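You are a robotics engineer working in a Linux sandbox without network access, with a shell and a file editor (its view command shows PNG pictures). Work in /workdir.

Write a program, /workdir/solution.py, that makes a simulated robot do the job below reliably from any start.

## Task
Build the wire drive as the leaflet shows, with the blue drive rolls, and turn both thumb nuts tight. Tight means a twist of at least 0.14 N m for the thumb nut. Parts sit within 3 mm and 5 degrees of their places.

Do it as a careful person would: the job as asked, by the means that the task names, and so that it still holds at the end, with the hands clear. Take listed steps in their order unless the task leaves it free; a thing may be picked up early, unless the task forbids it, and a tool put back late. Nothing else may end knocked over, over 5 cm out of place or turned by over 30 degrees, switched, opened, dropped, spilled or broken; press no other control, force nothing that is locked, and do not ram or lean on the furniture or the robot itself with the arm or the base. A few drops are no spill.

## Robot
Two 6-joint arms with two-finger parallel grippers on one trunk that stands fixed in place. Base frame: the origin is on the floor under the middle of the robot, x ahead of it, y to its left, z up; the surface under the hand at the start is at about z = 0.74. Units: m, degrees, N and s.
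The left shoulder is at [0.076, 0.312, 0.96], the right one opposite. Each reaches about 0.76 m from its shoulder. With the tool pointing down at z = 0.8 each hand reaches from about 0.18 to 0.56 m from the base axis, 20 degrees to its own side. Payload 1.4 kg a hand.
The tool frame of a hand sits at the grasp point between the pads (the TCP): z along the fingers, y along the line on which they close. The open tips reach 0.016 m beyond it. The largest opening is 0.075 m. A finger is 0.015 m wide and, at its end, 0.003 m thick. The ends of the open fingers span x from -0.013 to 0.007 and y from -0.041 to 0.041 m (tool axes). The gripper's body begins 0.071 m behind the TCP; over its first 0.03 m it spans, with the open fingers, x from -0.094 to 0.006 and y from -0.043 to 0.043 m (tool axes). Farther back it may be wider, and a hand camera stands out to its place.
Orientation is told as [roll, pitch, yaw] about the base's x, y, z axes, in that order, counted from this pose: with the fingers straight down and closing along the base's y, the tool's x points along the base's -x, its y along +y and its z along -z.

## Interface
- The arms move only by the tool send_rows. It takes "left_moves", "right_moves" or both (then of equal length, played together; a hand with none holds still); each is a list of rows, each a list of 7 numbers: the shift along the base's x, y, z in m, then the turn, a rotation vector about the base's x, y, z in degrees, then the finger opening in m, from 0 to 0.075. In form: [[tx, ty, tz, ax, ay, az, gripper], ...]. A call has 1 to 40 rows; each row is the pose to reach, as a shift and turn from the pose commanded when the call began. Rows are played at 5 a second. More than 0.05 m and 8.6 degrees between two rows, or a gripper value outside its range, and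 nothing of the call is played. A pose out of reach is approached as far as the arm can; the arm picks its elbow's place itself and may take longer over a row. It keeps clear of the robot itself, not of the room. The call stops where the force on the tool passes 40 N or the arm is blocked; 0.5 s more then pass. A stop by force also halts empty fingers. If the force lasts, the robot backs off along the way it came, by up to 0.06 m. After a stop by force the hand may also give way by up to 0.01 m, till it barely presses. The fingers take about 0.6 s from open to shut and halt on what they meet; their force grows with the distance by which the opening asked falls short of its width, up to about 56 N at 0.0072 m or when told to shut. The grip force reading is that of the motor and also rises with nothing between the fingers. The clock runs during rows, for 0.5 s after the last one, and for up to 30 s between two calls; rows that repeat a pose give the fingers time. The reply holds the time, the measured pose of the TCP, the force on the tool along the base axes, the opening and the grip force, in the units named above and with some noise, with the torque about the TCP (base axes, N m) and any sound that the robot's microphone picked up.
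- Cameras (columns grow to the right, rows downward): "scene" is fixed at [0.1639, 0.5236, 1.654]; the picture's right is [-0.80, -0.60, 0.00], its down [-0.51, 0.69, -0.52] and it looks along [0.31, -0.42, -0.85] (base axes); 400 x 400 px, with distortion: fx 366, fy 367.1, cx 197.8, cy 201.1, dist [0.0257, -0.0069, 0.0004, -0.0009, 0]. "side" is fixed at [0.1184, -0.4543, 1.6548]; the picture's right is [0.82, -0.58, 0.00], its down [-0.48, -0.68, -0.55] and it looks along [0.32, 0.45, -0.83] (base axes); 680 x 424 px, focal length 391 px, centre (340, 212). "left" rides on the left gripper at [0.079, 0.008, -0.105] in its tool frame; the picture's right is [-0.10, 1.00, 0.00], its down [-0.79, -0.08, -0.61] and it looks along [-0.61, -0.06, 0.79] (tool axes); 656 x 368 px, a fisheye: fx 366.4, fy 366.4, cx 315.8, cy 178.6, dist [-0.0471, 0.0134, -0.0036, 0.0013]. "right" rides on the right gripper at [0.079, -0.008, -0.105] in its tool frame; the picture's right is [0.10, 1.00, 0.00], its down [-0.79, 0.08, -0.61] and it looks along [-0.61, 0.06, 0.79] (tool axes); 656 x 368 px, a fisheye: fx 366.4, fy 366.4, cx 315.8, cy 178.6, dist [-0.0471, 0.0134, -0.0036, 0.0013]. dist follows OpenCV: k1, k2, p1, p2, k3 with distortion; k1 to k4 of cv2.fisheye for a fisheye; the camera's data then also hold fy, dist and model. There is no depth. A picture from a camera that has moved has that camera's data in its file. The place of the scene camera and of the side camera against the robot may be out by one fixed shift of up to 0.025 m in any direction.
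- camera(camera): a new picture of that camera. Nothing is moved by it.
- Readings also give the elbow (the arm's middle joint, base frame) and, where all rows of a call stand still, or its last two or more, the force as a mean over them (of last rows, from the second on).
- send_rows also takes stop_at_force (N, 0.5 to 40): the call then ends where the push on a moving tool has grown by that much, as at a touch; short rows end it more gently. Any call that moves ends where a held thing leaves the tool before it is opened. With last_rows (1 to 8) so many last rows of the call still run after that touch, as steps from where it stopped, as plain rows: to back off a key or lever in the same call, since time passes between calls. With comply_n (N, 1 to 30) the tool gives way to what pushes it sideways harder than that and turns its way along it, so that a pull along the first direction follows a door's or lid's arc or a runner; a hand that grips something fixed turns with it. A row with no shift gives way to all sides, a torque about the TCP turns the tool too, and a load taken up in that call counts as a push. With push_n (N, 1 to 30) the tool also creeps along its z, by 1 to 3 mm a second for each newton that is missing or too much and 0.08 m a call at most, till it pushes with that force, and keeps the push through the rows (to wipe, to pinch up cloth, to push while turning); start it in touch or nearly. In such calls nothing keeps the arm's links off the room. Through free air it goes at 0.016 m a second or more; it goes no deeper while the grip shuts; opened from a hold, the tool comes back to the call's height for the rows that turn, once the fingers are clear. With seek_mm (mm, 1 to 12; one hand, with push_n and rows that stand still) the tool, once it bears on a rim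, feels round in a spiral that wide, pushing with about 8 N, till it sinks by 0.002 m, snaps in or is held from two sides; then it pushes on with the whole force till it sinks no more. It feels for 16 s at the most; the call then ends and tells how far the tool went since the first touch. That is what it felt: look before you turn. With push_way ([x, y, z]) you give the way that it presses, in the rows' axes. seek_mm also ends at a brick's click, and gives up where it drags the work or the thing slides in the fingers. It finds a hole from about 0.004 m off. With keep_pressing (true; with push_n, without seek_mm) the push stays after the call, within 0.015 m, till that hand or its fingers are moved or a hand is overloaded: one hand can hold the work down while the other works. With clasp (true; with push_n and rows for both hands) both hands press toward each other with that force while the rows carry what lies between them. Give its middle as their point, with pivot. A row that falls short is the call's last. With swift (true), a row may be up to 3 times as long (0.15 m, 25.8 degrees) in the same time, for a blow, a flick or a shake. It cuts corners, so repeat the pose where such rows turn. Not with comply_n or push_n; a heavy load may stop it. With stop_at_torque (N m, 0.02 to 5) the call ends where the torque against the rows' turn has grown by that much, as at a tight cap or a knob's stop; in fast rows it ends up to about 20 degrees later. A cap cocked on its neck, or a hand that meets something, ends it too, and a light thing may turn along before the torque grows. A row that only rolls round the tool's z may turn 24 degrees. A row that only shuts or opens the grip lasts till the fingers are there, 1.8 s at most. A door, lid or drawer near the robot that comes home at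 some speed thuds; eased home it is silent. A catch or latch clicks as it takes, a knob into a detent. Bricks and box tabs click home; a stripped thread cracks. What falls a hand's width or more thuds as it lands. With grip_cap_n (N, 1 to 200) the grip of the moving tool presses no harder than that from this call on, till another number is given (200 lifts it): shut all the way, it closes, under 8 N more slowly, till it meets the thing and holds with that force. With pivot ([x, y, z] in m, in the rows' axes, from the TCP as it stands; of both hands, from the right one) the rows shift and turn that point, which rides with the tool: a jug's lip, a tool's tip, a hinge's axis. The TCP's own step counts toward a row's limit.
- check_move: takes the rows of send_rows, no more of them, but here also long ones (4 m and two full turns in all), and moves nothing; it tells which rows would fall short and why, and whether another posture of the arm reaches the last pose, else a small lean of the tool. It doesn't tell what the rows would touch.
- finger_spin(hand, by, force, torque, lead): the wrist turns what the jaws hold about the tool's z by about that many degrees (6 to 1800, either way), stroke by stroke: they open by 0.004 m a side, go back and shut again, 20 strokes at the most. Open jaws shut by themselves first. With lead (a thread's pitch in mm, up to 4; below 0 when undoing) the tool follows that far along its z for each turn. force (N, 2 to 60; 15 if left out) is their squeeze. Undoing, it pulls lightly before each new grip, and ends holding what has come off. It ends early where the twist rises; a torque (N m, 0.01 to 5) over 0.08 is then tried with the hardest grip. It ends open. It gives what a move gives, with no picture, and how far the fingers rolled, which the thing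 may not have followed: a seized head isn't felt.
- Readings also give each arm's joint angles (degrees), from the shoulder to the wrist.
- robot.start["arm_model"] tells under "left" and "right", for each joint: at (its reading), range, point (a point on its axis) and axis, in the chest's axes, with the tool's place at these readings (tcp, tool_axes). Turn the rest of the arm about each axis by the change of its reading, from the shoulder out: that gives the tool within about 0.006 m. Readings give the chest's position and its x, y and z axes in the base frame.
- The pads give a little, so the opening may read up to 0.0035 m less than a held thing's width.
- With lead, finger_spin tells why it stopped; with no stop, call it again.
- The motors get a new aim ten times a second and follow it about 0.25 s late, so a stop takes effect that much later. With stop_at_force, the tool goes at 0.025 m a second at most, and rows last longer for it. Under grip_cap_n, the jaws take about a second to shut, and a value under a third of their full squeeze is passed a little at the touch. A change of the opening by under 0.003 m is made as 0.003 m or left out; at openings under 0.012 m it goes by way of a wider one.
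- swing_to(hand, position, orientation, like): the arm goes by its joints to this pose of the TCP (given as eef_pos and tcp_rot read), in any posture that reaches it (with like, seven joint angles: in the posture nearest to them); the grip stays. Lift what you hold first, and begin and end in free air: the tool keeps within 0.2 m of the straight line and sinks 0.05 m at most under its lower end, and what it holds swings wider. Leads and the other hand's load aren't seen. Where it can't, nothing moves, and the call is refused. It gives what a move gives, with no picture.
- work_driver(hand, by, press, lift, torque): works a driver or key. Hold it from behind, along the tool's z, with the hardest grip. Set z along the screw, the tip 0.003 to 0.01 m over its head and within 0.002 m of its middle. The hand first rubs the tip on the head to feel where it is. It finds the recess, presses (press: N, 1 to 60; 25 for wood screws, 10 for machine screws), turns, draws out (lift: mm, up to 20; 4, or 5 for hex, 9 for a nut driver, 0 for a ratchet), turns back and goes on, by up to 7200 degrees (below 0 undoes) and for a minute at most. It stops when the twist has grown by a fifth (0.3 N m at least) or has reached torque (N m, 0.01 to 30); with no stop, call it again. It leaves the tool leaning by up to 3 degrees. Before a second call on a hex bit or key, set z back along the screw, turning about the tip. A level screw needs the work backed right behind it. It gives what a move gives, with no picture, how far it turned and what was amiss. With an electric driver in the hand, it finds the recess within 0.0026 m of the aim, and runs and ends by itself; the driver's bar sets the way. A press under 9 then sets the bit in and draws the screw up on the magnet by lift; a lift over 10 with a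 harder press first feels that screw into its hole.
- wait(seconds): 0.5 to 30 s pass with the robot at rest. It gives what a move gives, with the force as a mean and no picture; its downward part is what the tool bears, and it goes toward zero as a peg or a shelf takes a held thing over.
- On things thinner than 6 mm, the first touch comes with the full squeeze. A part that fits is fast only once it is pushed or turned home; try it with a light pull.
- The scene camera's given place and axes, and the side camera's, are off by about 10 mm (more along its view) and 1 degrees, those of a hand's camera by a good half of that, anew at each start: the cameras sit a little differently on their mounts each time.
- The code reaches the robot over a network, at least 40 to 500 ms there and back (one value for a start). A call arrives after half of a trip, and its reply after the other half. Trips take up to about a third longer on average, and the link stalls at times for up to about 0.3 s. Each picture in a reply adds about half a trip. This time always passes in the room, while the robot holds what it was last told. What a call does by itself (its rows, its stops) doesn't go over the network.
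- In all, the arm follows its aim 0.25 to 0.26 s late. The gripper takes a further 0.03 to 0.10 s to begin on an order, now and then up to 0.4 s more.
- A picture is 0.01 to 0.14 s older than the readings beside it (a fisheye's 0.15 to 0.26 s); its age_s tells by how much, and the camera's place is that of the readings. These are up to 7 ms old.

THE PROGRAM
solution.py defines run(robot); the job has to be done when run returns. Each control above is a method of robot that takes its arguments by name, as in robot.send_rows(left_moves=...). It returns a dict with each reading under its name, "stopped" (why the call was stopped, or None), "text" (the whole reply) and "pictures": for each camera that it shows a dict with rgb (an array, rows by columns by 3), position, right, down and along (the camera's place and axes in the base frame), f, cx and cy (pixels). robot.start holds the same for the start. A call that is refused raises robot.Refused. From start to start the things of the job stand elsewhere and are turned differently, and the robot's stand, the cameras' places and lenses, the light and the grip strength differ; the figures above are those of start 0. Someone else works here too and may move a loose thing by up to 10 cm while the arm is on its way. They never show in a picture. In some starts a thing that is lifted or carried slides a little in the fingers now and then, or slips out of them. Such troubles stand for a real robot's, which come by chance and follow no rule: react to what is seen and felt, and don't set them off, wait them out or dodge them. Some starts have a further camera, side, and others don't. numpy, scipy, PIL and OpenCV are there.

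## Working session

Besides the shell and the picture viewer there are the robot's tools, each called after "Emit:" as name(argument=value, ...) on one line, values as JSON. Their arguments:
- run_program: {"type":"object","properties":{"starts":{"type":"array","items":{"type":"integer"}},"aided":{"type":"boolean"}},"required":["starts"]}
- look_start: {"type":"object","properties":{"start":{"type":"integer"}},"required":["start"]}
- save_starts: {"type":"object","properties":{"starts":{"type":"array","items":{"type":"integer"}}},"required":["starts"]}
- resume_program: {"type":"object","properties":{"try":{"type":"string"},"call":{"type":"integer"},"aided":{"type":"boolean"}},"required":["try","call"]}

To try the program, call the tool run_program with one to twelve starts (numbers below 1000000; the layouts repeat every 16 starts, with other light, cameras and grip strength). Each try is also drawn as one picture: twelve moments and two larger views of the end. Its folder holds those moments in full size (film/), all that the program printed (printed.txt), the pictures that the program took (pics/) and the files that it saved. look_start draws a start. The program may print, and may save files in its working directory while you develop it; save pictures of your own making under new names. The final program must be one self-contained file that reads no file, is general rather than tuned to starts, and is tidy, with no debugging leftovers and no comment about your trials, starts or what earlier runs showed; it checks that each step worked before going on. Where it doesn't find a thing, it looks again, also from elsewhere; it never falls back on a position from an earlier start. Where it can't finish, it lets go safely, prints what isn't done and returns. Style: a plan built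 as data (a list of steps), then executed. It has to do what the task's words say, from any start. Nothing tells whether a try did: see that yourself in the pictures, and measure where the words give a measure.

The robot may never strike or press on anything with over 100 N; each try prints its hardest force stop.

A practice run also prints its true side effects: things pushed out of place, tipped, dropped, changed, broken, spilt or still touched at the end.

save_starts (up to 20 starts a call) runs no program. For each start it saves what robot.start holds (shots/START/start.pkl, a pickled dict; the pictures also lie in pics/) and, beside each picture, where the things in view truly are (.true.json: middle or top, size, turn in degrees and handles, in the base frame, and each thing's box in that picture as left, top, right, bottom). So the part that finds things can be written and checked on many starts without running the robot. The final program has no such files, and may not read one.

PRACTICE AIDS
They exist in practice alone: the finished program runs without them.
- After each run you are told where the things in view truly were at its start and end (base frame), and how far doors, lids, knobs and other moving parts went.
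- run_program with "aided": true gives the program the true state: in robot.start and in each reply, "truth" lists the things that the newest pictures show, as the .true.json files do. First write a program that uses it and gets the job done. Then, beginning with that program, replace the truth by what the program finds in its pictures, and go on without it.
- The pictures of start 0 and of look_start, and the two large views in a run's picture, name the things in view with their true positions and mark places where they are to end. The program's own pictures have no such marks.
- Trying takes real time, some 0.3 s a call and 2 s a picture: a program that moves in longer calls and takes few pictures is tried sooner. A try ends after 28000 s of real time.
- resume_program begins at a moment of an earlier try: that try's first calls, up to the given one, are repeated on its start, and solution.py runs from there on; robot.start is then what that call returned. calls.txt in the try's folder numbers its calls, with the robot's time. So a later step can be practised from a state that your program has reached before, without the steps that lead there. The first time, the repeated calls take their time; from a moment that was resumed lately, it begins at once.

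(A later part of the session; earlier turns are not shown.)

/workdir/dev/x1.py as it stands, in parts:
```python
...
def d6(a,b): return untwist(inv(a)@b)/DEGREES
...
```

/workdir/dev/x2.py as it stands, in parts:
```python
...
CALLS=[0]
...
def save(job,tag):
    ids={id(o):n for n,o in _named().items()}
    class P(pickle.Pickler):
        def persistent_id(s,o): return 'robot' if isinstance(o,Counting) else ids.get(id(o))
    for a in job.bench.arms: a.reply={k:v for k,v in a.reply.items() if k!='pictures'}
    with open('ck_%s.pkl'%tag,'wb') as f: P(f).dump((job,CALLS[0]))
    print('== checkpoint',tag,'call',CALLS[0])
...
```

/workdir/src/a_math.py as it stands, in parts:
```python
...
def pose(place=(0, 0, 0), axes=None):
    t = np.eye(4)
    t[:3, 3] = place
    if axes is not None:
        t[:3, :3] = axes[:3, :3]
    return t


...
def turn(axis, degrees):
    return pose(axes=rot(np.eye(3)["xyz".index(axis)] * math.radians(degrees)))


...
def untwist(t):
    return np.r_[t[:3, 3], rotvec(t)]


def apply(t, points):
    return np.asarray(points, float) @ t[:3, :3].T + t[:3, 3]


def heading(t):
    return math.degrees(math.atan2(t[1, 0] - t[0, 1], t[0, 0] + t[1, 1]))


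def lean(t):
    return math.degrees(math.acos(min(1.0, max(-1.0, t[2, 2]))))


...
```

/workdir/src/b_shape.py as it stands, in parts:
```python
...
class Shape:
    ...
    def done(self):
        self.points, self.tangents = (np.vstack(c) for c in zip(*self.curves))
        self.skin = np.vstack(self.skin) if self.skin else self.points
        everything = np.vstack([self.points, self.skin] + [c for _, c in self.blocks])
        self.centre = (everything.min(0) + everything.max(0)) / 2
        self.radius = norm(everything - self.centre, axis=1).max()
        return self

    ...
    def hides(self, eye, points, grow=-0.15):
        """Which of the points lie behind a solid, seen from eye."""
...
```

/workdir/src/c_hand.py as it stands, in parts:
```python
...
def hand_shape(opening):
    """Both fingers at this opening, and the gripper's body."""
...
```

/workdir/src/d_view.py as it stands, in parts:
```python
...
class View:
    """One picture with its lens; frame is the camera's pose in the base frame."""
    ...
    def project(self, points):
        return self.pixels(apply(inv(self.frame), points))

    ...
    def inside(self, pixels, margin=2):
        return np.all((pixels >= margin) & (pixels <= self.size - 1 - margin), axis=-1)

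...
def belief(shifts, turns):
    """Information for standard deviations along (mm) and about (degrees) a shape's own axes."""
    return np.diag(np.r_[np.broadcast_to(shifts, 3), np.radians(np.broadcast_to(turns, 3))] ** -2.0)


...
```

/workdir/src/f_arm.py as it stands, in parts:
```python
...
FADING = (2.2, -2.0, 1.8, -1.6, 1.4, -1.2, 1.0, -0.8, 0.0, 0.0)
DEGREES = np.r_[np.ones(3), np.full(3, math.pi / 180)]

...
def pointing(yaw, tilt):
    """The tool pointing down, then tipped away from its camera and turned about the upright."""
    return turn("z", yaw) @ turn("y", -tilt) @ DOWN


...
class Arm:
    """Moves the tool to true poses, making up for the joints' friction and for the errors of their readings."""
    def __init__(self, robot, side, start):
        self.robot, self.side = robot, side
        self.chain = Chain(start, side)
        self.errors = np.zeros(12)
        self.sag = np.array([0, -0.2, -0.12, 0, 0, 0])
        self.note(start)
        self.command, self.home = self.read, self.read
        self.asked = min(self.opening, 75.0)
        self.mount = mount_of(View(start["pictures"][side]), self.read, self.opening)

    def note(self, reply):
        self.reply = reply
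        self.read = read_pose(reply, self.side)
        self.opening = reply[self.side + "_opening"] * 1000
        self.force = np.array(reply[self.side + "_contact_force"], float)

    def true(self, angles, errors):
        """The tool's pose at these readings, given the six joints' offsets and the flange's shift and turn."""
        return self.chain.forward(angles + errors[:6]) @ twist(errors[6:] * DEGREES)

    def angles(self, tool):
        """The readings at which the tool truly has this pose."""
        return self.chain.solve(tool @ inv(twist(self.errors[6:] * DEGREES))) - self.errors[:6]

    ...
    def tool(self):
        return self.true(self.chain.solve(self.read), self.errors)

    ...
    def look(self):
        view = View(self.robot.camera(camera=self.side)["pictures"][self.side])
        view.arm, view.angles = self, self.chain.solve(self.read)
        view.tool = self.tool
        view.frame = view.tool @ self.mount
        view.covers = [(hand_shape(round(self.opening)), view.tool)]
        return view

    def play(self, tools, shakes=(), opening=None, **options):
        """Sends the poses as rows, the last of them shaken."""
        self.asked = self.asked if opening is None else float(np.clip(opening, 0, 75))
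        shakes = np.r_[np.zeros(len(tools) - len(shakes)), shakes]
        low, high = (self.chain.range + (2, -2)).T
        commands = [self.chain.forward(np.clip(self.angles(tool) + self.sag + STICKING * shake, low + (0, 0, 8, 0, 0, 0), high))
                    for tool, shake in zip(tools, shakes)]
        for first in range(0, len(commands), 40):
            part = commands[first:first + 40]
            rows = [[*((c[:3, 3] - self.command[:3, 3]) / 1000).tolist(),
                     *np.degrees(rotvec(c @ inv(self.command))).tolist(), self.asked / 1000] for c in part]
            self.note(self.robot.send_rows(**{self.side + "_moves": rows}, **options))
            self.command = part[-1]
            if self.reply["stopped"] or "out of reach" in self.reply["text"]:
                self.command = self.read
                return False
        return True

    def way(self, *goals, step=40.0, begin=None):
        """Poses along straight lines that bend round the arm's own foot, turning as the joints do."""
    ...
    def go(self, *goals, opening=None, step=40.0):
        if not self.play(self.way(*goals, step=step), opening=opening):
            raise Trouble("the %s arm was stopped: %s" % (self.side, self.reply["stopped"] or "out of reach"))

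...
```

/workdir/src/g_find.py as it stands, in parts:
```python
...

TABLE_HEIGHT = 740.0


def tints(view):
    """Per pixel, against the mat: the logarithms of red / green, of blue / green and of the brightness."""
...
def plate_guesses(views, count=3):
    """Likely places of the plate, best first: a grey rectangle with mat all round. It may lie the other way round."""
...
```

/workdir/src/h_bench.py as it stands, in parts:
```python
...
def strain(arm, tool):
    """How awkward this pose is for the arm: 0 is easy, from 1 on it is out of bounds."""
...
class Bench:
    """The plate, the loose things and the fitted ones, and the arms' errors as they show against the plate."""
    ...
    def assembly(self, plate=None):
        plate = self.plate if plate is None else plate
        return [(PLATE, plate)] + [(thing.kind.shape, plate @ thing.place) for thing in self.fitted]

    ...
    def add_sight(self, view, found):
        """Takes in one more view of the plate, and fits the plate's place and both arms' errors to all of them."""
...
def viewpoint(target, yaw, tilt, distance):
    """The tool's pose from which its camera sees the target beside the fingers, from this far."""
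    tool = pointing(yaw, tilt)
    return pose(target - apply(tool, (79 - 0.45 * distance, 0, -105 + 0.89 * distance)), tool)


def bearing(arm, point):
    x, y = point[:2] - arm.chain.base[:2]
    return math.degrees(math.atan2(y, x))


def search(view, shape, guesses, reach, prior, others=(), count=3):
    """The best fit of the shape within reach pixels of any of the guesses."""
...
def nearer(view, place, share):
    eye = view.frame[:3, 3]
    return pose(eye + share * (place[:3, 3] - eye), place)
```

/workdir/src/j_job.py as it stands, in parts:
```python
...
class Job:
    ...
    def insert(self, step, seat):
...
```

View /workdir/v/a.png

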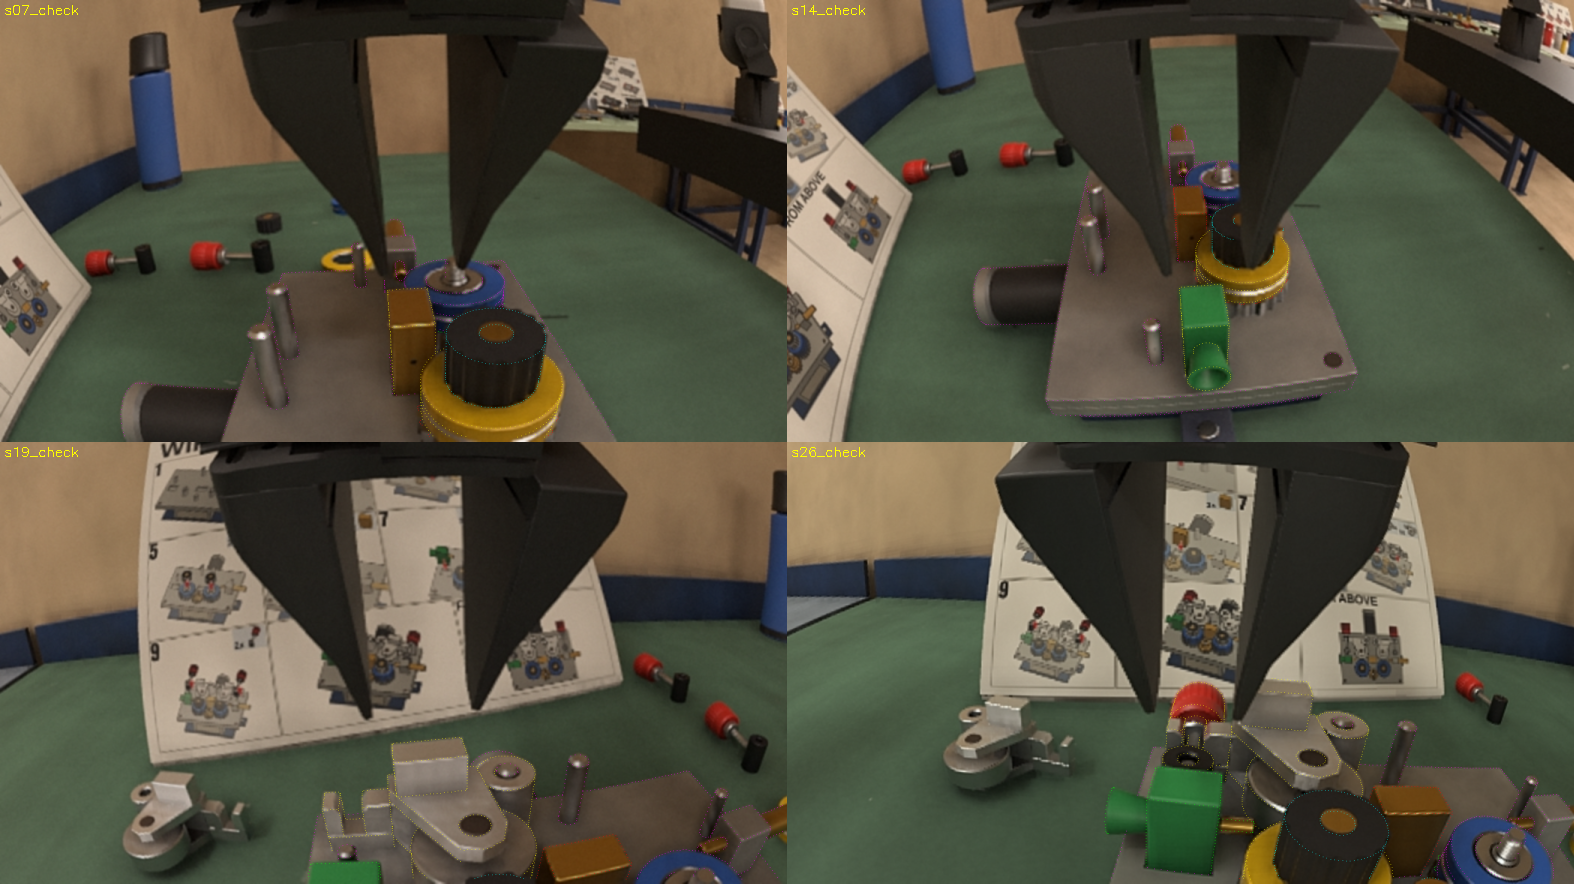

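```bash
cd /workdir; python3 - <<'E'
p='src/f_arm.py';s=open(p).read()
s=s.replace('''        self.command, self.home = self.read, self.read
''','''        self.command = self.read
        self.outward = 1 if side == "left" else -1
        self.home = self.polar(40 * self.outward, 270, TABLE_HEIGHT + 250, 0)
''')
s=s.replace('''    def note(self, reply):
''','''    def polar(self, bearing, radius, height, tilt):
        """The tool's pose this far from the arm's foot, facing away from it."""
        return pose(apply(pose(self.chain.base, turn("z", bearing)), (radius, 0, height)), pointing(bearing, tilt))

    def note(self, reply):
''')
s=s.replace('''        if not self.play(self.way(*goals, step=step), opening=opening):''','''        if not self.play(self.way(*goals, step=step) + [goals[-1]], opening=opening):''')
s=s.replace('DEGREES = ','TABLE_HEIGHT = 740.0\nDEGREES = ')
open(p,'w').write(s)
p='src/g_find.py';s=open(p).read()
s=s.replace("TABLE_HEIGHT = 740.0\n\n\n","")
open(p,'w').write(s)
E
cat > dev/x3.py <<'E'
from x2 import *
def find_plate(J,start):
    B=J.bench;views=[View(start['pictures']['scene'])]
    for guess in plate_guesses(views):
        arm=min(B.arms,key=lambda a:norm(guess[:2,3]-a.chain.base[:2]));r=norm(guess[:2,3]-arm.chain.base[:2])
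        J.use(arm)
        arm.go(arm.polar(bearing(arm,guess[:3,3]),280,990,np.clip(math.degrees(math.atan2(r-200,290))-27,0,35)))
        v=arm.look();f=search(v,PLATE,[nearer(v,guess,k)@turn('z',a+b) for a in (0,180) for b in (-8,0,8) for k in (0.9,1,1.1)],70,belief(30,6),count=6)
        f=fit([v],PLATE,f.place,belief(30,6));J.views.append(v)
        print('first',f.score,f.place[:3,3],heading(f.place),lean(f.place))
        if f.score>0.3: B.add_sight(v,f);return
def calibrate(J,arm):
    B=J.bench;c=B.plate[:3,3];y=bearing(arm,c)
    cands=[viewpoint(c,y+dy,tilt,dist) for dy in range(-75,76,15) for tilt in (0,10,20,30,38) for dist in (230,260,300)]
    cands=[T for T in cands if strain(arm,T)<0.8 and T[2,3]>875]
    if not cands: return
    J.use(arm);done=[min(cands,key=lambda T:strain(arm,T)+abs(arm.angles(T)[5])/100-T[2,3]/200)]
    for i in range(4): done.append(max(cands,key=lambda T:min(norm((arm.angles(T)-arm.angles(D))*(2,2,1,1,1,0.5)) for D in done)))
    for T in done[:1]+sorted(done[1:],key=lambda T:arm.angles(T)[5]):
        arm.go(T);v=arm.look();f=search(v,PLATE,[B.plate],60,belief(10,3));print(arm.side,round(f.score,2),d6(B.plate,f.place),arm.angles(T).round());J.views.append(v)
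        if f.score>0.3: B.add_sight(v,f)
    print(arm.errors,B.plate[:3,3],heading(B.plate))
def covered(B,view,tool,cells):
    eye=view.frame[:3,3];ok=view.inside(view.project(cells),15)&(norm(cells-eye,axis=1)<500)&(apply(inv(view.frame),cells)[:,2]>0)
    for s,p in [(hand_shape(75),tool)]+B.assembly():
        ok[ok]=~s.hides(apply(inv(p),eye),apply(inv(p),cells[ok]),4)
    return ok
def tour(J,arm,cells,seen,others):
    import copy
    B=J.bench;lens=copy.copy(J.views[0]);c=[]
    for a in [arm]+others:
        for b in range(-120,121,12):
            for r,z,t in ((290,990,-10),(330,990,3),(420,965,8)):
                T=a.polar(b,r,z,t)
                if -50<=b*a.outward<=100 and strain(a,T)<0.95 or abs(b)<=100 and r==290 and b*a.outward>=-20:
                    lens.frame=T@a.mount;c.append((a,T,covered(B,lens,T,cells)))
    out=[];seen=seen.copy()
    for i in range(12):
        a,T,m=max(c,key=lambda x:(x[2]*0.25**seen).sum())
        g=(m*0.25**seen).sum()/len(cells)
        if g<0.03: break
        seen=seen+m;out.append((a,T))
    return sorted([T for a,T in out if a is arm],key=lambda T:bearing(arm,T[:3,3])*arm.outward)
def startup(robot):
    J=Job(Bench([Arm(robot,n,robot.start) for n in ('left','right')]));J.views=[];B=J.bench
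    find_plate(J,robot.start)
    cells=apply(B.plate,[(x,y,TABLE+10) for x in range(-460,461,20) for y in range(-220,281,20)])
    r=np.min([norm(cells[:,:2]-a.chain.base[:2],axis=1) for a in B.arms],0);cells=cells[(r<720)&(r>170)]
    arms=sorted(B.arms,key=lambda a:a is not J.arm)
    for i,arm in enumerate(arms):
        calibrate(J,arm)
        seen=sum(covered(B,v,v.tool,cells)*1 for v in J.views)
        for T in tour(J,arm,cells,seen,arms[i+1:]):
            J.use(arm);arm.go(T);J.views.append(arm.look());print('survey',arm.side,T[:3,3],arm.angles(T).round())
    seen=sum(covered(B,v,v.tool,cells)*1 for v in J.views);print('cover',np.bincount(seen)/len(seen),arm.reply['time_s'])
    print('res',np.array([untwist(s@inv(a.true(ang,a.errors))@B.plate)/DEGREES for a,ang,s,w in B.sights]).std(0))
    for v in J.views:
        v.tool=v.arm.true(v.angles,v.arm.errors);v.frame=v.tool@v.arm.mount;v.covers=[(v.covers[0][0],v.tool)];v._tensor=v._maps=None
    return J
E
cat > solution.py <<'E'
import sys; sys.path.insert(0,'/workdir/dev')
from x3 import *
import x2
@logged
def run(robot):
    truth=list(robot.start['truth']);cam=robot.camera
    class Spy(Counting):
        def camera(s,**k):
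            CALLS[0]+=1;o=cam(**k);truth.extend(o['truth']);return o
    t0=time.time();start=robot.start;robot=Spy(robot)
    J=startup(robot);save(J,'s');pickle.dump((truth,start),open('truth.pkl','wb'));print('real',time.time()-t0,time.process_time())
E
```

```text
(no output)
```

Emit:
run_program(starts=[32,33,34,35,36,37,38,39], aided=true)

```text
start 32: the program ran to its end; ended at 60 s after 34 calls; force stops 0; side effects: none; picture: runs/025_start32/film.png
truly, at the start (base frame, m): small gear middle [0.492, 0.259, 0.749], turned -71.0 degrees; large gear middle [0.382, 0.245, 0.75], turned -94.0 degrees; drive roll middle [0.382, -0.064, 0.746], turned -88.0 degrees; left-hand pressure arm middle [0.602, 0.403, 0.761], turned -100.0 degrees; tensioner middle [0.645, -0.115, 0.752], turned -62.0 degrees; large gear middle [0.388, 0.327, 0.75], turned -85.0 degrees; drive roll middle [0.545, -0.284, 0.746], turned -97.0 degrees; right-hand pressure arm middle [0.599, 0.164, 0.761], turned -109.0 degrees; tensioner middle [0.648, -0.207, 0.752], turned -124.0 degrees; middle wire guide middle [0.459, 0.176, 0.757], turned -99.0 degrees; inlet guide middle [0.442, 0.282, 0.757], turned -114.0 degrees; thumb nut middle [0.452, -0.096, 0.747], turned -64.0 degrees; thumb nut middle [0.408, -0.29, 0.747], turned -110.0 degrees; drive roll middle [0.463, -0.215, 0.746], turned -90.0 degrees
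truly, at the end (base frame, m): small gear middle [0.492, 0.259, 0.749], turned -71.0 degrees; large gear middle [0.382, 0.245, 0.75], turned -94.0 degrees; drive roll middle [0.382, -0.064, 0.746], turned -88.0 degrees; left-hand pressure arm middle [0.602, 0.403, 0.761], turned -100.0 degrees; tensioner middle [0.645, -0.115, 0.752], turned -62.0 degrees; large gear middle [0.388, 0.327, 0.75], turned -85.0 degrees; drive roll middle [0.545, -0.284, 0.746], turned -97.0 degrees; right-hand pressure arm middle [0.599, 0.164, 0.761], turned -109.0 degrees; tensioner middle [0.648, -0.207, 0.752], turned -124.0 degrees; middle wire guide middle [0.459, 0.176, 0.757], turned -99.0 degrees; inlet guide middle [0.442, 0.282, 0.757], turned -114.0 degrees; thumb nut middle [0.452, -0.096, 0.747], turned -64.0 degrees; thumb nut middle [0.408, -0.29, 0.747], turned -110.0 degrees; drive roll middle [0.463, -0.215, 0.746], turned -90.0 degrees; drive roll middle [0.538, -0.14, 0.746], turned -90.0 degrees

start 33: the program ran to its end; ended at 46 s after 31 calls; force stops 0; side effects: none; picture: runs/025_start33/film.png
truly, at the start (base frame, m): small gear middle [0.353, 0.11, 0.749], turned -75.0 degrees; large gear middle [0.493, 0.162, 0.75], turned -62.0 degrees; drive roll middle [0.557, -0.055, 0.746], turned -105.0 degrees; left-hand pressure arm middle [0.543, 0.388, 0.761], turned -70.0 degrees; tensioner middle [0.622, -0.127, 0.752], turned -85.0 degrees; large gear middle [0.333, 0.271, 0.75], turned -79.0 degrees; drive roll middle [0.531, -0.315, 0.746], turned -105.0 degrees; right-hand pressure arm middle [0.599, 0.252, 0.761], turned -116.0 degrees; tensioner middle [0.644, -0.227, 0.752], turned -98.0 degrees; middle wire guide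 middle [0.529, 0.22, 0.757], turned -75.0 degrees; inlet guide middle [0.49, 0.236, 0.757], turned -96.0 degrees; thumb nut middle [0.465, -0.158, 0.747], turned -84.0 degrees; thumb nut middle [0.458, -0.293, 0.747], turned -90.0 degrees; drive roll middle [0.463, -0.215, 0.746], turned -90.0 degrees
truly, at the end (base frame, m): small gear middle [0.353, 0.11, 0.749], turned -75.0 degrees; large gear middle [0.493, 0.162, 0.75], turned -62.0 degrees; drive roll middle [0.557, -0.055, 0.746], turned -105.0 degrees; left-hand pressure arm middle [0.543, 0.388, 0.761], turned -70.0 degrees; tensioner middle [0.622, -0.127, 0.752], turned -85.0 degrees; large gear middle [0.333, 0.271, 0.75], turned -79.0 degrees; drive roll middle [0.531, -0.315, 0.746], turned -105.0 degrees; right-hand pressure arm middle [0.599, 0.252, 0.761], turned -116.0 degrees; tensioner middle [0.644, -0.227, 0.752], turned -98.0 degrees; middle wire guide middle [0.529, 0.22, 0.757], turned -75.0 degrees; inlet guide middle [0.49, 0.236, 0.757], turned -96.0 degrees; thumb nut middle [0.465, -0.158, 0.747], turned -84.0 degrees; thumb nut middle [0.458, -0.293, 0.747], turned -90.0 degrees; drive roll middle [0.463, -0.215, 0.746], turned -90.0 degrees; drive roll middle [0.538, -0.14, 0.746], turned -90.0 degrees

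start 34: the program ran to its end; ended at 47 s after 31 calls; force stops 0; side effects: none; picture: runs/025_start34/film.png
truly, at the start (base frame, m): small gear middle [0.444, 0.178, 0.749], turned -82.0 degrees; large gear middle [0.371, 0.3, 0.75], turned -94.0 degrees; drive roll middle [0.451, -0.153, 0.746], turned -89.0 degrees; left-hand pressure arm middle [0.547, 0.374, 0.761], turned -92.0 degrees; tensioner middle [0.625, -0.056, 0.752], turned -70.0 degrees; large gear middle [0.415, 0.37, 0.75], turned -81.0 degrees; drive roll middle [0.594, -0.321, 0.746], turned -60.0 degrees; right-hand pressure arm middle [0.625, 0.142, 0.761], turned -124.0 degrees; tensioner middle [0.689, -0.198, 0.752], turned -125.0 degrees; middle wire guide middle [0.547, 0.236, 0.757], turned -75.0 degrees; inlet guide middle [0.46, 0.28, 0.757], turned -115.0 degrees; thumb nut middle [0.622, -0.18, 0.747], turned -80.0 degrees; thumb nut middle [0.43, -0.333, 0.747], turned -88.0 degrees; drive roll middle [0.463, -0.215, 0.746], turned -90.0 degrees
truly, at the end (base frame, m): small gear middle [0.444, 0.178, 0.749], turned -82.0 degrees; large gear middle [0.371, 0.3, 0.75], turned -94.0 degrees; drive roll middle [0.451, -0.153, 0.746], turned -89.0 degrees; left-hand pressure arm middle [0.547, 0.374, 0.761], turned -92.0 degrees; tensioner middle [0.625, -0.056, 0.752], turned -70.0 degrees; large gear middle [0.415, 0.37, 0.75], turned -81.0 degrees; drive roll middle [0.594, -0.321, 0.746], turned -60.0 degrees; right-hand pressure arm middle [0.625, 0.142, 0.761], turned -124.0 degrees; tensioner middle [0.689, -0.198, 0.752], turned -125.0 degrees; middle wire guide middle [0.547, 0.236, 0.757], turned -75.0 degrees; inlet guide middle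 [0.46, 0.28, 0.757], turned -115.0 degrees; thumb nut middle [0.622, -0.18, 0.747], turned -80.0 degrees; thumb nut middle [0.43, -0.333, 0.747], turned -88.0 degrees; drive roll middle [0.463, -0.215, 0.746], turned -90.0 degrees; drive roll middle [0.538, -0.14, 0.746], turned -90.0 degrees

start 35: the program ran to its end; ended at 48 s after 29 calls; force stops 0; side effects: none; picture: runs/025_start35/film.png
truly, at the start (base frame, m): small gear middle [0.518, 0.21, 0.749], turned -113.0 degrees; large gear middle [0.362, 0.165, 0.75], turned -78.0 degrees; drive roll middle [0.401, -0.157, 0.746], turned -84.0 degrees; left-hand pressure arm middle [0.652, 0.414, 0.761], turned -92.0 degrees; tensioner middle [0.635, -0.025, 0.752], turned -106.0 degrees; large gear middle [0.438, 0.281, 0.75], turned -78.0 degrees; drive roll middle [0.542, -0.295, 0.746], turned -71.0 degrees; right-hand pressure arm middle [0.67, 0.272, 0.761], turned -56.0 degrees; tensioner middle [0.636, -0.231, 0.752], turned -117.0 degrees; middle wire guide middle [0.451, 0.172, 0.757], turned -56.0 degrees; inlet guide middle [0.514, 0.34, 0.757], turned -99.0 degrees; thumb nut middle [0.54, -0.189, 0.747], turned -84.0 degrees; thumb nut middle [0.389, -0.221, 0.747], turned -112.0 degrees; drive roll middle [0.463, -0.215, 0.746], turned -90.0 degrees
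truly, at the end (base frame, m): small gear middle [0.518, 0.21, 0.749], turned -113.0 degrees; large gear middle [0.362, 0.165, 0.75], turned -78.0 degrees; drive roll middle [0.401, -0.157, 0.746], turned -84.0 degrees; left-hand pressure arm middle [0.652, 0.414, 0.761], turned -92.0 degrees; tensioner middle [0.635, -0.025, 0.752], turned -106.0 degrees; large gear middle [0.438, 0.281, 0.75], turned -78.0 degrees; drive roll middle [0.542, -0.295, 0.746], turned -71.0 degrees; right-hand pressure arm middle [0.67, 0.272, 0.761], turned -56.0 degrees; tensioner middle [0.636, -0.231, 0.752], turned -117.0 degrees; middle wire guide middle [0.451, 0.172, 0.757], turned -56.0 degrees; inlet guide middle [0.514, 0.34, 0.757], turned -99.0 degrees; thumb nut middle [0.54, -0.189, 0.747], turned -84.0 degrees; thumb nut middle [0.389, -0.221, 0.747], turned -112.0 degrees; drive roll middle [0.538, -0.14, 0.746], turned -90.0 degrees; drive roll middle [0.463, -0.215, 0.746], turned -90.0 degrees; leaflet middle [0.806, -0.021, 0.873], turned -91.0 degrees

start 36: the program ran to its end; ended at 51 s after 34 calls; force stops 0; side effects: none; picture: runs/025_start36/film.png
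truly, at the start (base frame, m): small gear middle [0.43, 0.12, 0.749], turned -106.0 degrees; large gear middle [0.34, 0.058, 0.75], turned -62.0 degrees; drive roll middle [0.408, -0.238, 0.746], turned -77.0 degrees; left-hand pressure arm middle [0.551, 0.321, 0.761], turned -61.0 degrees; tensioner middle [0.638, -0.255, 0.752], turned -97.0 degrees; large gear middle [0.427, 0.256, 0.75], turned -71.0 degrees; drive roll middle [0.544, -0.402, 0.746], turned -79.0 degrees; right-hand pressure arm middle [0.587, 0.131, 0.761], turned -94.0 degrees; tensioner middle [0.756, -0.253, 0.752], turned -84.0 degrees; middle wire guide middle [0.461, 0.067, 0.757], turned -123.0 degrees; inlet guide middle [0.525, 0.202, 0.757], turned -97.0 degrees; thumb nut middle [0.626, -0.35, 0.747], turned -116.0 degrees; thumb nut middle [0.357, -0.331, 0.747], turned -120.0 degrees; drive roll middle [0.463, -0.315, 0.746], turned -90.0 degrees
truly, at the end (base frame, m): small gear middle [0.43, 0.12, 0.749], turned -106.0 degrees; large gear middle [0.34, 0.058, 0.75], turned -62.0 degrees; drive roll middle [0.408, -0.238, 0.746], turned -77.0 degrees; left-hand pressure arm middle [0.551, 0.321, 0.761], turned -61.0 degrees; tensioner middle [0.638, -0.255, 0.752], turned -97.0 degrees; large gear middle [0.427, 0.256, 0.75], turned -71.0 degrees; drive roll middle [0.544, -0.402, 0.746], turned -79.0 degrees; right-hand pressure arm middle [0.587, 0.131, 0.761], turned -94.0 degrees; tensioner middle [0.756, -0.253, 0.752], turned -84.0 degrees; middle wire guide middle [0.461, 0.067, 0.757], turned -123.0 degrees; inlet guide middle [0.525, 0.202, 0.757], turned -97.0 degrees; thumb nut middle [0.626, -0.35, 0.747], turned -116.0 degrees; thumb nut middle [0.357, -0.331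, 0.747], turned -120.0 degrees; drive roll middle [0.463, -0.315, 0.746], turned -90.0 degrees; drive roll middle [0.538, -0.24, 0.746], turned -90.0 degrees

start 37: the program ran to its end; ended at 59 s after 32 calls; force stops 0; side effects: none; picture: runs/025_start37/film.png
truly, at the start (base frame, m): small gear middle [0.341, 0.16, 0.749], turned -58.0 degrees; large gear middle [0.487, 0.282, 0.75], turned -93.0 degrees; drive roll middle [0.464, -0.134, 0.746], turned -95.0 degrees; left-hand pressure arm middle [0.59, 0.419, 0.761], turned -86.0 degrees; tensioner middle [0.573, -0.065, 0.752], turned -105.0 degrees; large gear middle [0.494, 0.42, 0.75], turned -119.0 degrees; drive roll middle [0.552, -0.336, 0.746], turned -88.0 degrees; right-hand pressure arm middle [0.605, 0.285, 0.761], turned -89.0 degrees; tensioner middle [0.68, -0.215, 0.752], turned -86.0 degrees; middle wire guide middle [0.511, 0.197, 0.757], turned -103.0 degrees; inlet guide middle [0.568, 0.166, 0.757], turned -52.0 degrees; thumb nut middle [0.642, -0.139, 0.747], turned -72.0 degrees; thumb nut middle [0.393, -0.263, 0.747], turned -70.0 degrees; drive roll middle [0.463, -0.215, 0.746], turned -90.0 degrees; drive roll middle [0.538, -0.14, 0.746], turned -90.0 degrees
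truly, at the end (base frame, m): small gear middle [0.341, 0.16, 0.749], turned -58.0 degrees; large gear middle [0.487, 0.282, 0.75], turned -93.0 degrees; drive roll middle [0.464, -0.134, 0.746], turned -95.0 degrees; left-hand pressure arm middle [0.59, 0.419, 0.761], turned -86.0 degrees; tensioner middle [0.573, -0.065, 0.752], turned -105.0 degrees; large gear middle [0.494, 0.42, 0.75], turned -119.0 degrees; drive roll middle [0.552, -0.336, 0.746], turned -88.0 degrees; right-hand pressure arm middle [0.605, 0.285, 0.761], turned -89.0 degrees; tensioner middle [0.68, -0.215, 0.752], turned -86.0 degrees; middle wire guide middle [0.511, 0.197, 0.757], turned -103.0 degrees; inlet guide middle [0.568, 0.166, 0.757], turned -52.0 degrees; thumb nut middle [0.642, -0.139, 0.747], turned -72.0 degrees; thumb nut middle [0.393, -0.263, 0.747], turned -70.0 degrees; drive roll middle [0.463, -0.215, 0.746], turned -90.0 degrees; drive roll middle [0.538, -0.14, 0.746], turned -90.0 degrees

start 38: the program ran to its end; ended at 49 s after 32 calls; force stops 0; side effects: none; picture: runs/025_start38/film.png
truly, at the start (base frame, m): small gear middle [0.56, 0.218, 0.749], turned -121.0 degrees; large gear middle [0.413, 0.184, 0.75], turned -90.0 degrees; drive roll middle [0.387, -0.036, 0.746], turned -83.0 degrees; left-hand pressure arm middle [0.641, 0.409, 0.761], turned -95.0 degrees; tensioner middle [0.549, -0.066, 0.752], turned -59.0 degrees; large gear middle [0.366, 0.33, 0.75], turned -99.0 degrees; drive roll middle [0.563, -0.305, 0.746], turned -102.0 degrees; right-hand pressure arm middle [0.637, 0.155, 0.761], turned -64.0 degrees; tensioner middle [0.629, -0.21, 0.752], turned -69.0 degrees; middle wire guide middle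 [0.506, 0.238, 0.757], turned -92.0 degrees; inlet guide middle [0.506, 0.181, 0.757], turned -68.0 degrees; thumb nut middle [0.524, -0.242, 0.747], turned -69.0 degrees; thumb nut middle [0.401, -0.165, 0.747], turned -111.0 degrees; drive roll middle [0.463, -0.215, 0.746], turned -90.0 degrees
truly, at the end (base frame, m): small gear middle [0.56, 0.218, 0.749], turned -121.0 degrees; large gear middle [0.413, 0.184, 0.75], turned -90.0 degrees; drive roll middle [0.387, -0.036, 0.746], turned -83.0 degrees; left-hand pressure arm middle [0.641, 0.409, 0.761], turned -95.0 degrees; tensioner middle [0.549, -0.066, 0.752], turned -59.0 degrees; large gear middle [0.366, 0.33, 0.75], turned -99.0 degrees; drive roll middle [0.563, -0.305, 0.746], turned -102.0 degrees; right-hand pressure arm middle [0.637, 0.155, 0.761], turned -64.0 degrees; tensioner middle [0.629, -0.21, 0.752], turned -69.0 degrees; middle wire guide middle [0.506, 0.238, 0.757], turned -92.0 degrees; inlet guide middle [0.506, 0.181, 0.757], turned -68.0 degrees; thumb nut middle [0.524, -0.242, 0.747], turned -69.0 degrees; thumb nut middle [0.401, -0.165, 0.747], turned -111.0 degrees; drive roll middle [0.463, -0.215, 0.746], turned -90.0 degrees; drive roll middle [0.538, -0.14, 0.746], turned -90.0 degrees

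start 39: the program ran to its end; ended at 57 s after 33 calls; force stops 0; side effects: none; picture: runs/025_start39/film.png
truly, at the start (base frame, m): small gear middle [0.339, 0.107, 0.749], turned -107.0 degrees; large gear middle [0.373, 0.215, 0.75], turned -77.0 degrees; drive roll middle [0.376, -0.128, 0.746], turned -123.0 degrees; left-hand pressure arm middle [0.63, 0.424, 0.761], turned -86.0 degrees; tensioner middle [0.645, -0.131, 0.752], turned -91.0 degrees; large gear middle [0.462, 0.374, 0.75], turned -87.0 degrees; drive roll middle [0.533, -0.338, 0.746], turned -84.0 degrees; right-hand pressure arm middle [0.661, 0.169, 0.761], turned -79.0 degrees; tensioner middle [0.694, -0.255, 0.752], turned -115.0 degrees; middle wire guide middle [0.525, 0.2, 0.757], turned -106.0 degrees; inlet guide middle [0.42, 0.277, 0.757], turned -90.0 degrees; thumb nut middle [0.517, -0.194, 0.747], turned -116.0 degrees; thumb nut middle [0.337, -0.28, 0.747], turned -121.0 degrees; drive roll middle [0.463, -0.215, 0.746], turned -90.0 degrees
truly, at the end (base frame, m): small gear middle [0.339, 0.107, 0.749], turned -107.0 degrees; large gear middle [0.373, 0.215, 0.75], turned -77.0 degrees; drive roll middle [0.376, -0.128, 0.746], turned -123.0 degrees; left-hand pressure arm middle [0.63, 0.424, 0.761], turned -86.0 degrees; tensioner middle [0.645, -0.131, 0.752], turned -91.0 degrees; large gear middle [0.462, 0.374, 0.75], turned -87.0 degrees; drive roll middle [0.533, -0.338, 0.746], turned -84.0 degrees; right-hand pressure arm middle [0.661, 0.169, 0.761], turned -79.0 degrees; tensioner middle [0.694, -0.255, 0.752], turned -115.0 degrees; middle wire guide middle [0.525, 0.2, 0.757], turned -106.0 degrees; inlet guide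 middle [0.42, 0.277, 0.757], turned -90.0 degrees; thumb nut middle [0.517, -0.194, 0.747], turned -116.0 degrees; thumb nut middle [0.337, -0.28, 0.747], turned -121.0 degrees; drive roll middle [0.463, -0.215, 0.746], turned -90.0 degrees; drive roll middle [0.538, -0.14, 0.746], turned -90.0 degrees
```

```bash
cd /workdir; cat runs/025_start32/out.txt | cut -c1-200; for d in runs/025_*; do echo $d; grep -h "first\|cover\|^res\|real\|!!\|Error\|Trouble" $d/out.txt | cut -c1-220; done
```

```text
first 0.4347380490313178 [496.49  46.57 783.11] -89.18314328661118 2.3215771990573377
left 0.49 [ 0.29  2.64  0.68  0.07 -0.29  0.1 ] [28. 20. 94. 46. 88.  0.]
left 0.51 [ 0.51 -2.18 -0.99 -0.48  0.21 -0.18] [ 12.  55.  46.  80.  58. -91.]
left 0.49 [ 2.2  -1.38  0.76  0.42 -0.02 -0.17] [28. 47. 59. 64. 88.  0.]
left 0.5 [ 1.32 -1.06  0.7   0.38 -0.47 -0.22] [ 51.  24. 101.  39. 123.  63.]
left 0.5 [-3.13 -1.02 -0.46 -0.14 -0.12  0.14] [ 45.  55.  46.  80. 118.  92.]
[ 0.    0.44  0.05 -0.98  2.02 -0.69 -0.08 -0.19 -1.23 -0.21  0.08  0.04] [508.88  56.76 785.49] -89.0244530148458
survey left [470.82 212.78 965.  ] [12. 37. 57. 78. 88.  1.]
survey left [470.82 387.42 965.  ] [-12.  37.  57.  78.  88.   1.]
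survey left [324.93 418.05 990.  ] [-24.  22.  77.  91.  88.   1.]
right 0.59 [ 7.21 -8.44 -0.91 -0.82 -0.79  1.04] [38. 35. 72. 53. 90.  0.]
right 0.62 [ 1.31  1.38  0.37  0.12  0.33 -0.26] [ 25.  63.  32.  77.  61. -73.]
right 0.58 [-0.97  1.84  1.18  0.24  0.01 -0.16] [ 38.  16. 116.  12.  90.  -1.]
right 0.62 [ 0.59  2.54  3.22  0.51 -0.16 -0.  ] [ 58.  38.  79.  45. 123.  57.]
right 0.59 [ 2.74  1.87  0.29 -0.23  0.15 -0.19] [ 52.  63.  32.  77. 118.  70.]
[ 0.39  0.43  0.22 -1.61  0.36  1.76 -0.19 -0.43 -1.44  0.25 -0.04  0.1 ] [507.44  54.18 785.48] -89.69229418300166
survey right [ 480.  -299.9  965. ] [-0. 37. 57. 79. 89. -2.]
survey right [ 343.66 -360.19  990.  ] [-12.  23.  77.  91.  89.  -2.]
cover [0.08 0.2  0.15 0.15 0.09 0.08 0.1  0.08 0.06 0.01 0.01 0.   0.   0.  ] 59.9
res [0.82 0.78 0.61 0.15 0.11 0.12]
== checkpoint s call 34
real 90.06570410728455 8.97786684
runs/025_start32
first 0.4347380490313178 [496.49  46.57 783.11] -89.18314328661118 2.3215771990573377
cover [0.08 0.2  0.15 0.15 0.09 0.08 0.1  0.08 0.06 0.01 0.01 0.   0.   0.  ] 59.9
res [0.82 0.78 0.61 0.15 0.11 0.12]
real 90.06570410728455 8.97786684
runs/025_start33
first 0.5384957094037442 [504.02  40.64 795.86] -88.83687626440602 2.658765454241729
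cover [0.09 0.21 0.16 0.1  0.11 0.11 0.11 0.06 0.01 0.01 0.01] 45.7
res [0.75 0.61 0.73 0.13 0.19 0.17]
real 77.9482114315033 8.623183492
runs/025_start34
first 0.5002964471344794 [517.7   48.42 803.38] -89.51289835116825 4.0325047436837105
cover [0.09 0.2  0.17 0.11 0.1  0.09 0.1  0.09 0.04 0.01 0.01] 47.2
res [0.53 0.59 0.87 0.21 0.25 0.15]
real 78.14099192619324 8.427261484
runs/025_start35
first 0.5300662589696145 [491.3   70.12 760.2 ] -88.31037044375948 4.905820611824299
    J=startup(robot);save(J,'s');pickle.dump((truth,start),open('truth.pkl','wb'));print('real',time.time()-t0,time.process_time())
runs/025_start36
first 0.488010968554029 [497.95 -49.26 782.19] -89.443099780173 1.336621714454965
cover [0.09 0.21 0.12 0.13 0.15 0.11 0.09 0.07 0.03 0.01 0.   0.  ] 51.2
res [1.12 0.84 0.62 0.17 0.2  0.18]
real 85.07629704475403 9.729189856
runs/025_start37
first 0.43473607698583155 [516.62  52.89 802.28] -88.23367628018144 3.1665990922039913
cover [0.09 0.22 0.13 0.13 0.1  0.08 0.11 0.09 0.04 0.02 0.  ] 58.4
res [0.59 0.72 0.7  0.09 0.19 0.16]
real 89.60411715507507 9.38365336
runs/025_start38
first 0.542686964273554 [507.61  46.88 792.71] -89.94205169012234 1.157445097484799
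cover [0.1  0.21 0.16 0.12 0.08 0.1  0.1  0.07 0.04 0.01 0.  ] 48.8
res [0.58 0.63 0.83 0.17 0.2  0.17]
real 83.10176634788513 9.079986954
runs/025_start39
first 0.5330776921950616 [500.97  61.97 774.74] -90.92568775810405 2.9054258595972864
cover [0.1  0.17 0.13 0.17 0.09 0.12 0.11 0.07 0.03 0.01 0.01 0.   0.  ] 56.6
res [1.   1.22 0.94 0.23 0.19 0.15]
real 83.76940178871155 7.663643714
```

```bash
cd /workdir; ls; wc -l src/* dev/*; cat solution.py; ls runs | tail -20
```

```text
dev
pics
runs
shots
solution.py
src
start0
tools_list.py
v
     89 src/a_math.py
    126 src/b_shape.py
     45 src/c_hand.py
    107 src/c_parts.py
     29 src/d_kinds.py
    190 src/d_view.py
     63 src/e_chain.py
    133 src/f_arm.py
     45 src/g_find.py
    131 src/h_bench.py
    233 src/j_job.py
      0 dev/__pycache__
      1 dev/arm0.pkl
     41 dev/arm1.pkl
     31 dev/ba0.py
     11 dev/crop.py
     23 dev/ex.py
     12 dev/fing0.pkl
     47 dev/geo.py
     33 dev/kin.py
     74 dev/lib.py
     37 dev/m_arm.py
     35 dev/m_fing.py
     53 dev/m_parts.py
     33 dev/m_plate.py
     13 dev/mont.py
      4 dev/plate0.pkl
     10 dev/plate1.pkl
      6 dev/plates.pkl
     21 dev/r5.py
     38 dev/t_plan.py
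     61 dev/x1.py
     63 dev/x2.py
     59 dev/x3.py
   1897 total
import sys; sys.path.insert(0,'/workdir/dev')
from x3 import *
import x2
@logged
def run(robot):
    truth=list(robot.start['truth']);cam=robot.camera
    class Spy(Counting):
        def camera(s,**k):
            CALLS[0]+=1;o=cam(**k);truth.extend(o['truth']);return o
    t0=time.time();start=robot.start;robot=Spy(robot)
    J=startup(robot);save(J,'s');pickle.dump((truth,start),open('truth.pkl','wb'));print('real',time.time()-t0,time.process_time())
016_start1
017_start0
017_start1
018_start0
018_start1
018_start4
019_start4
020_start4
021_start4
022_start4
023_start4
024_start4
025_start32
025_start33
025_start34
025_start35
025_start36
025_start37
025_start38
025_start39wc: dev/__pycache__: Is a directory
```

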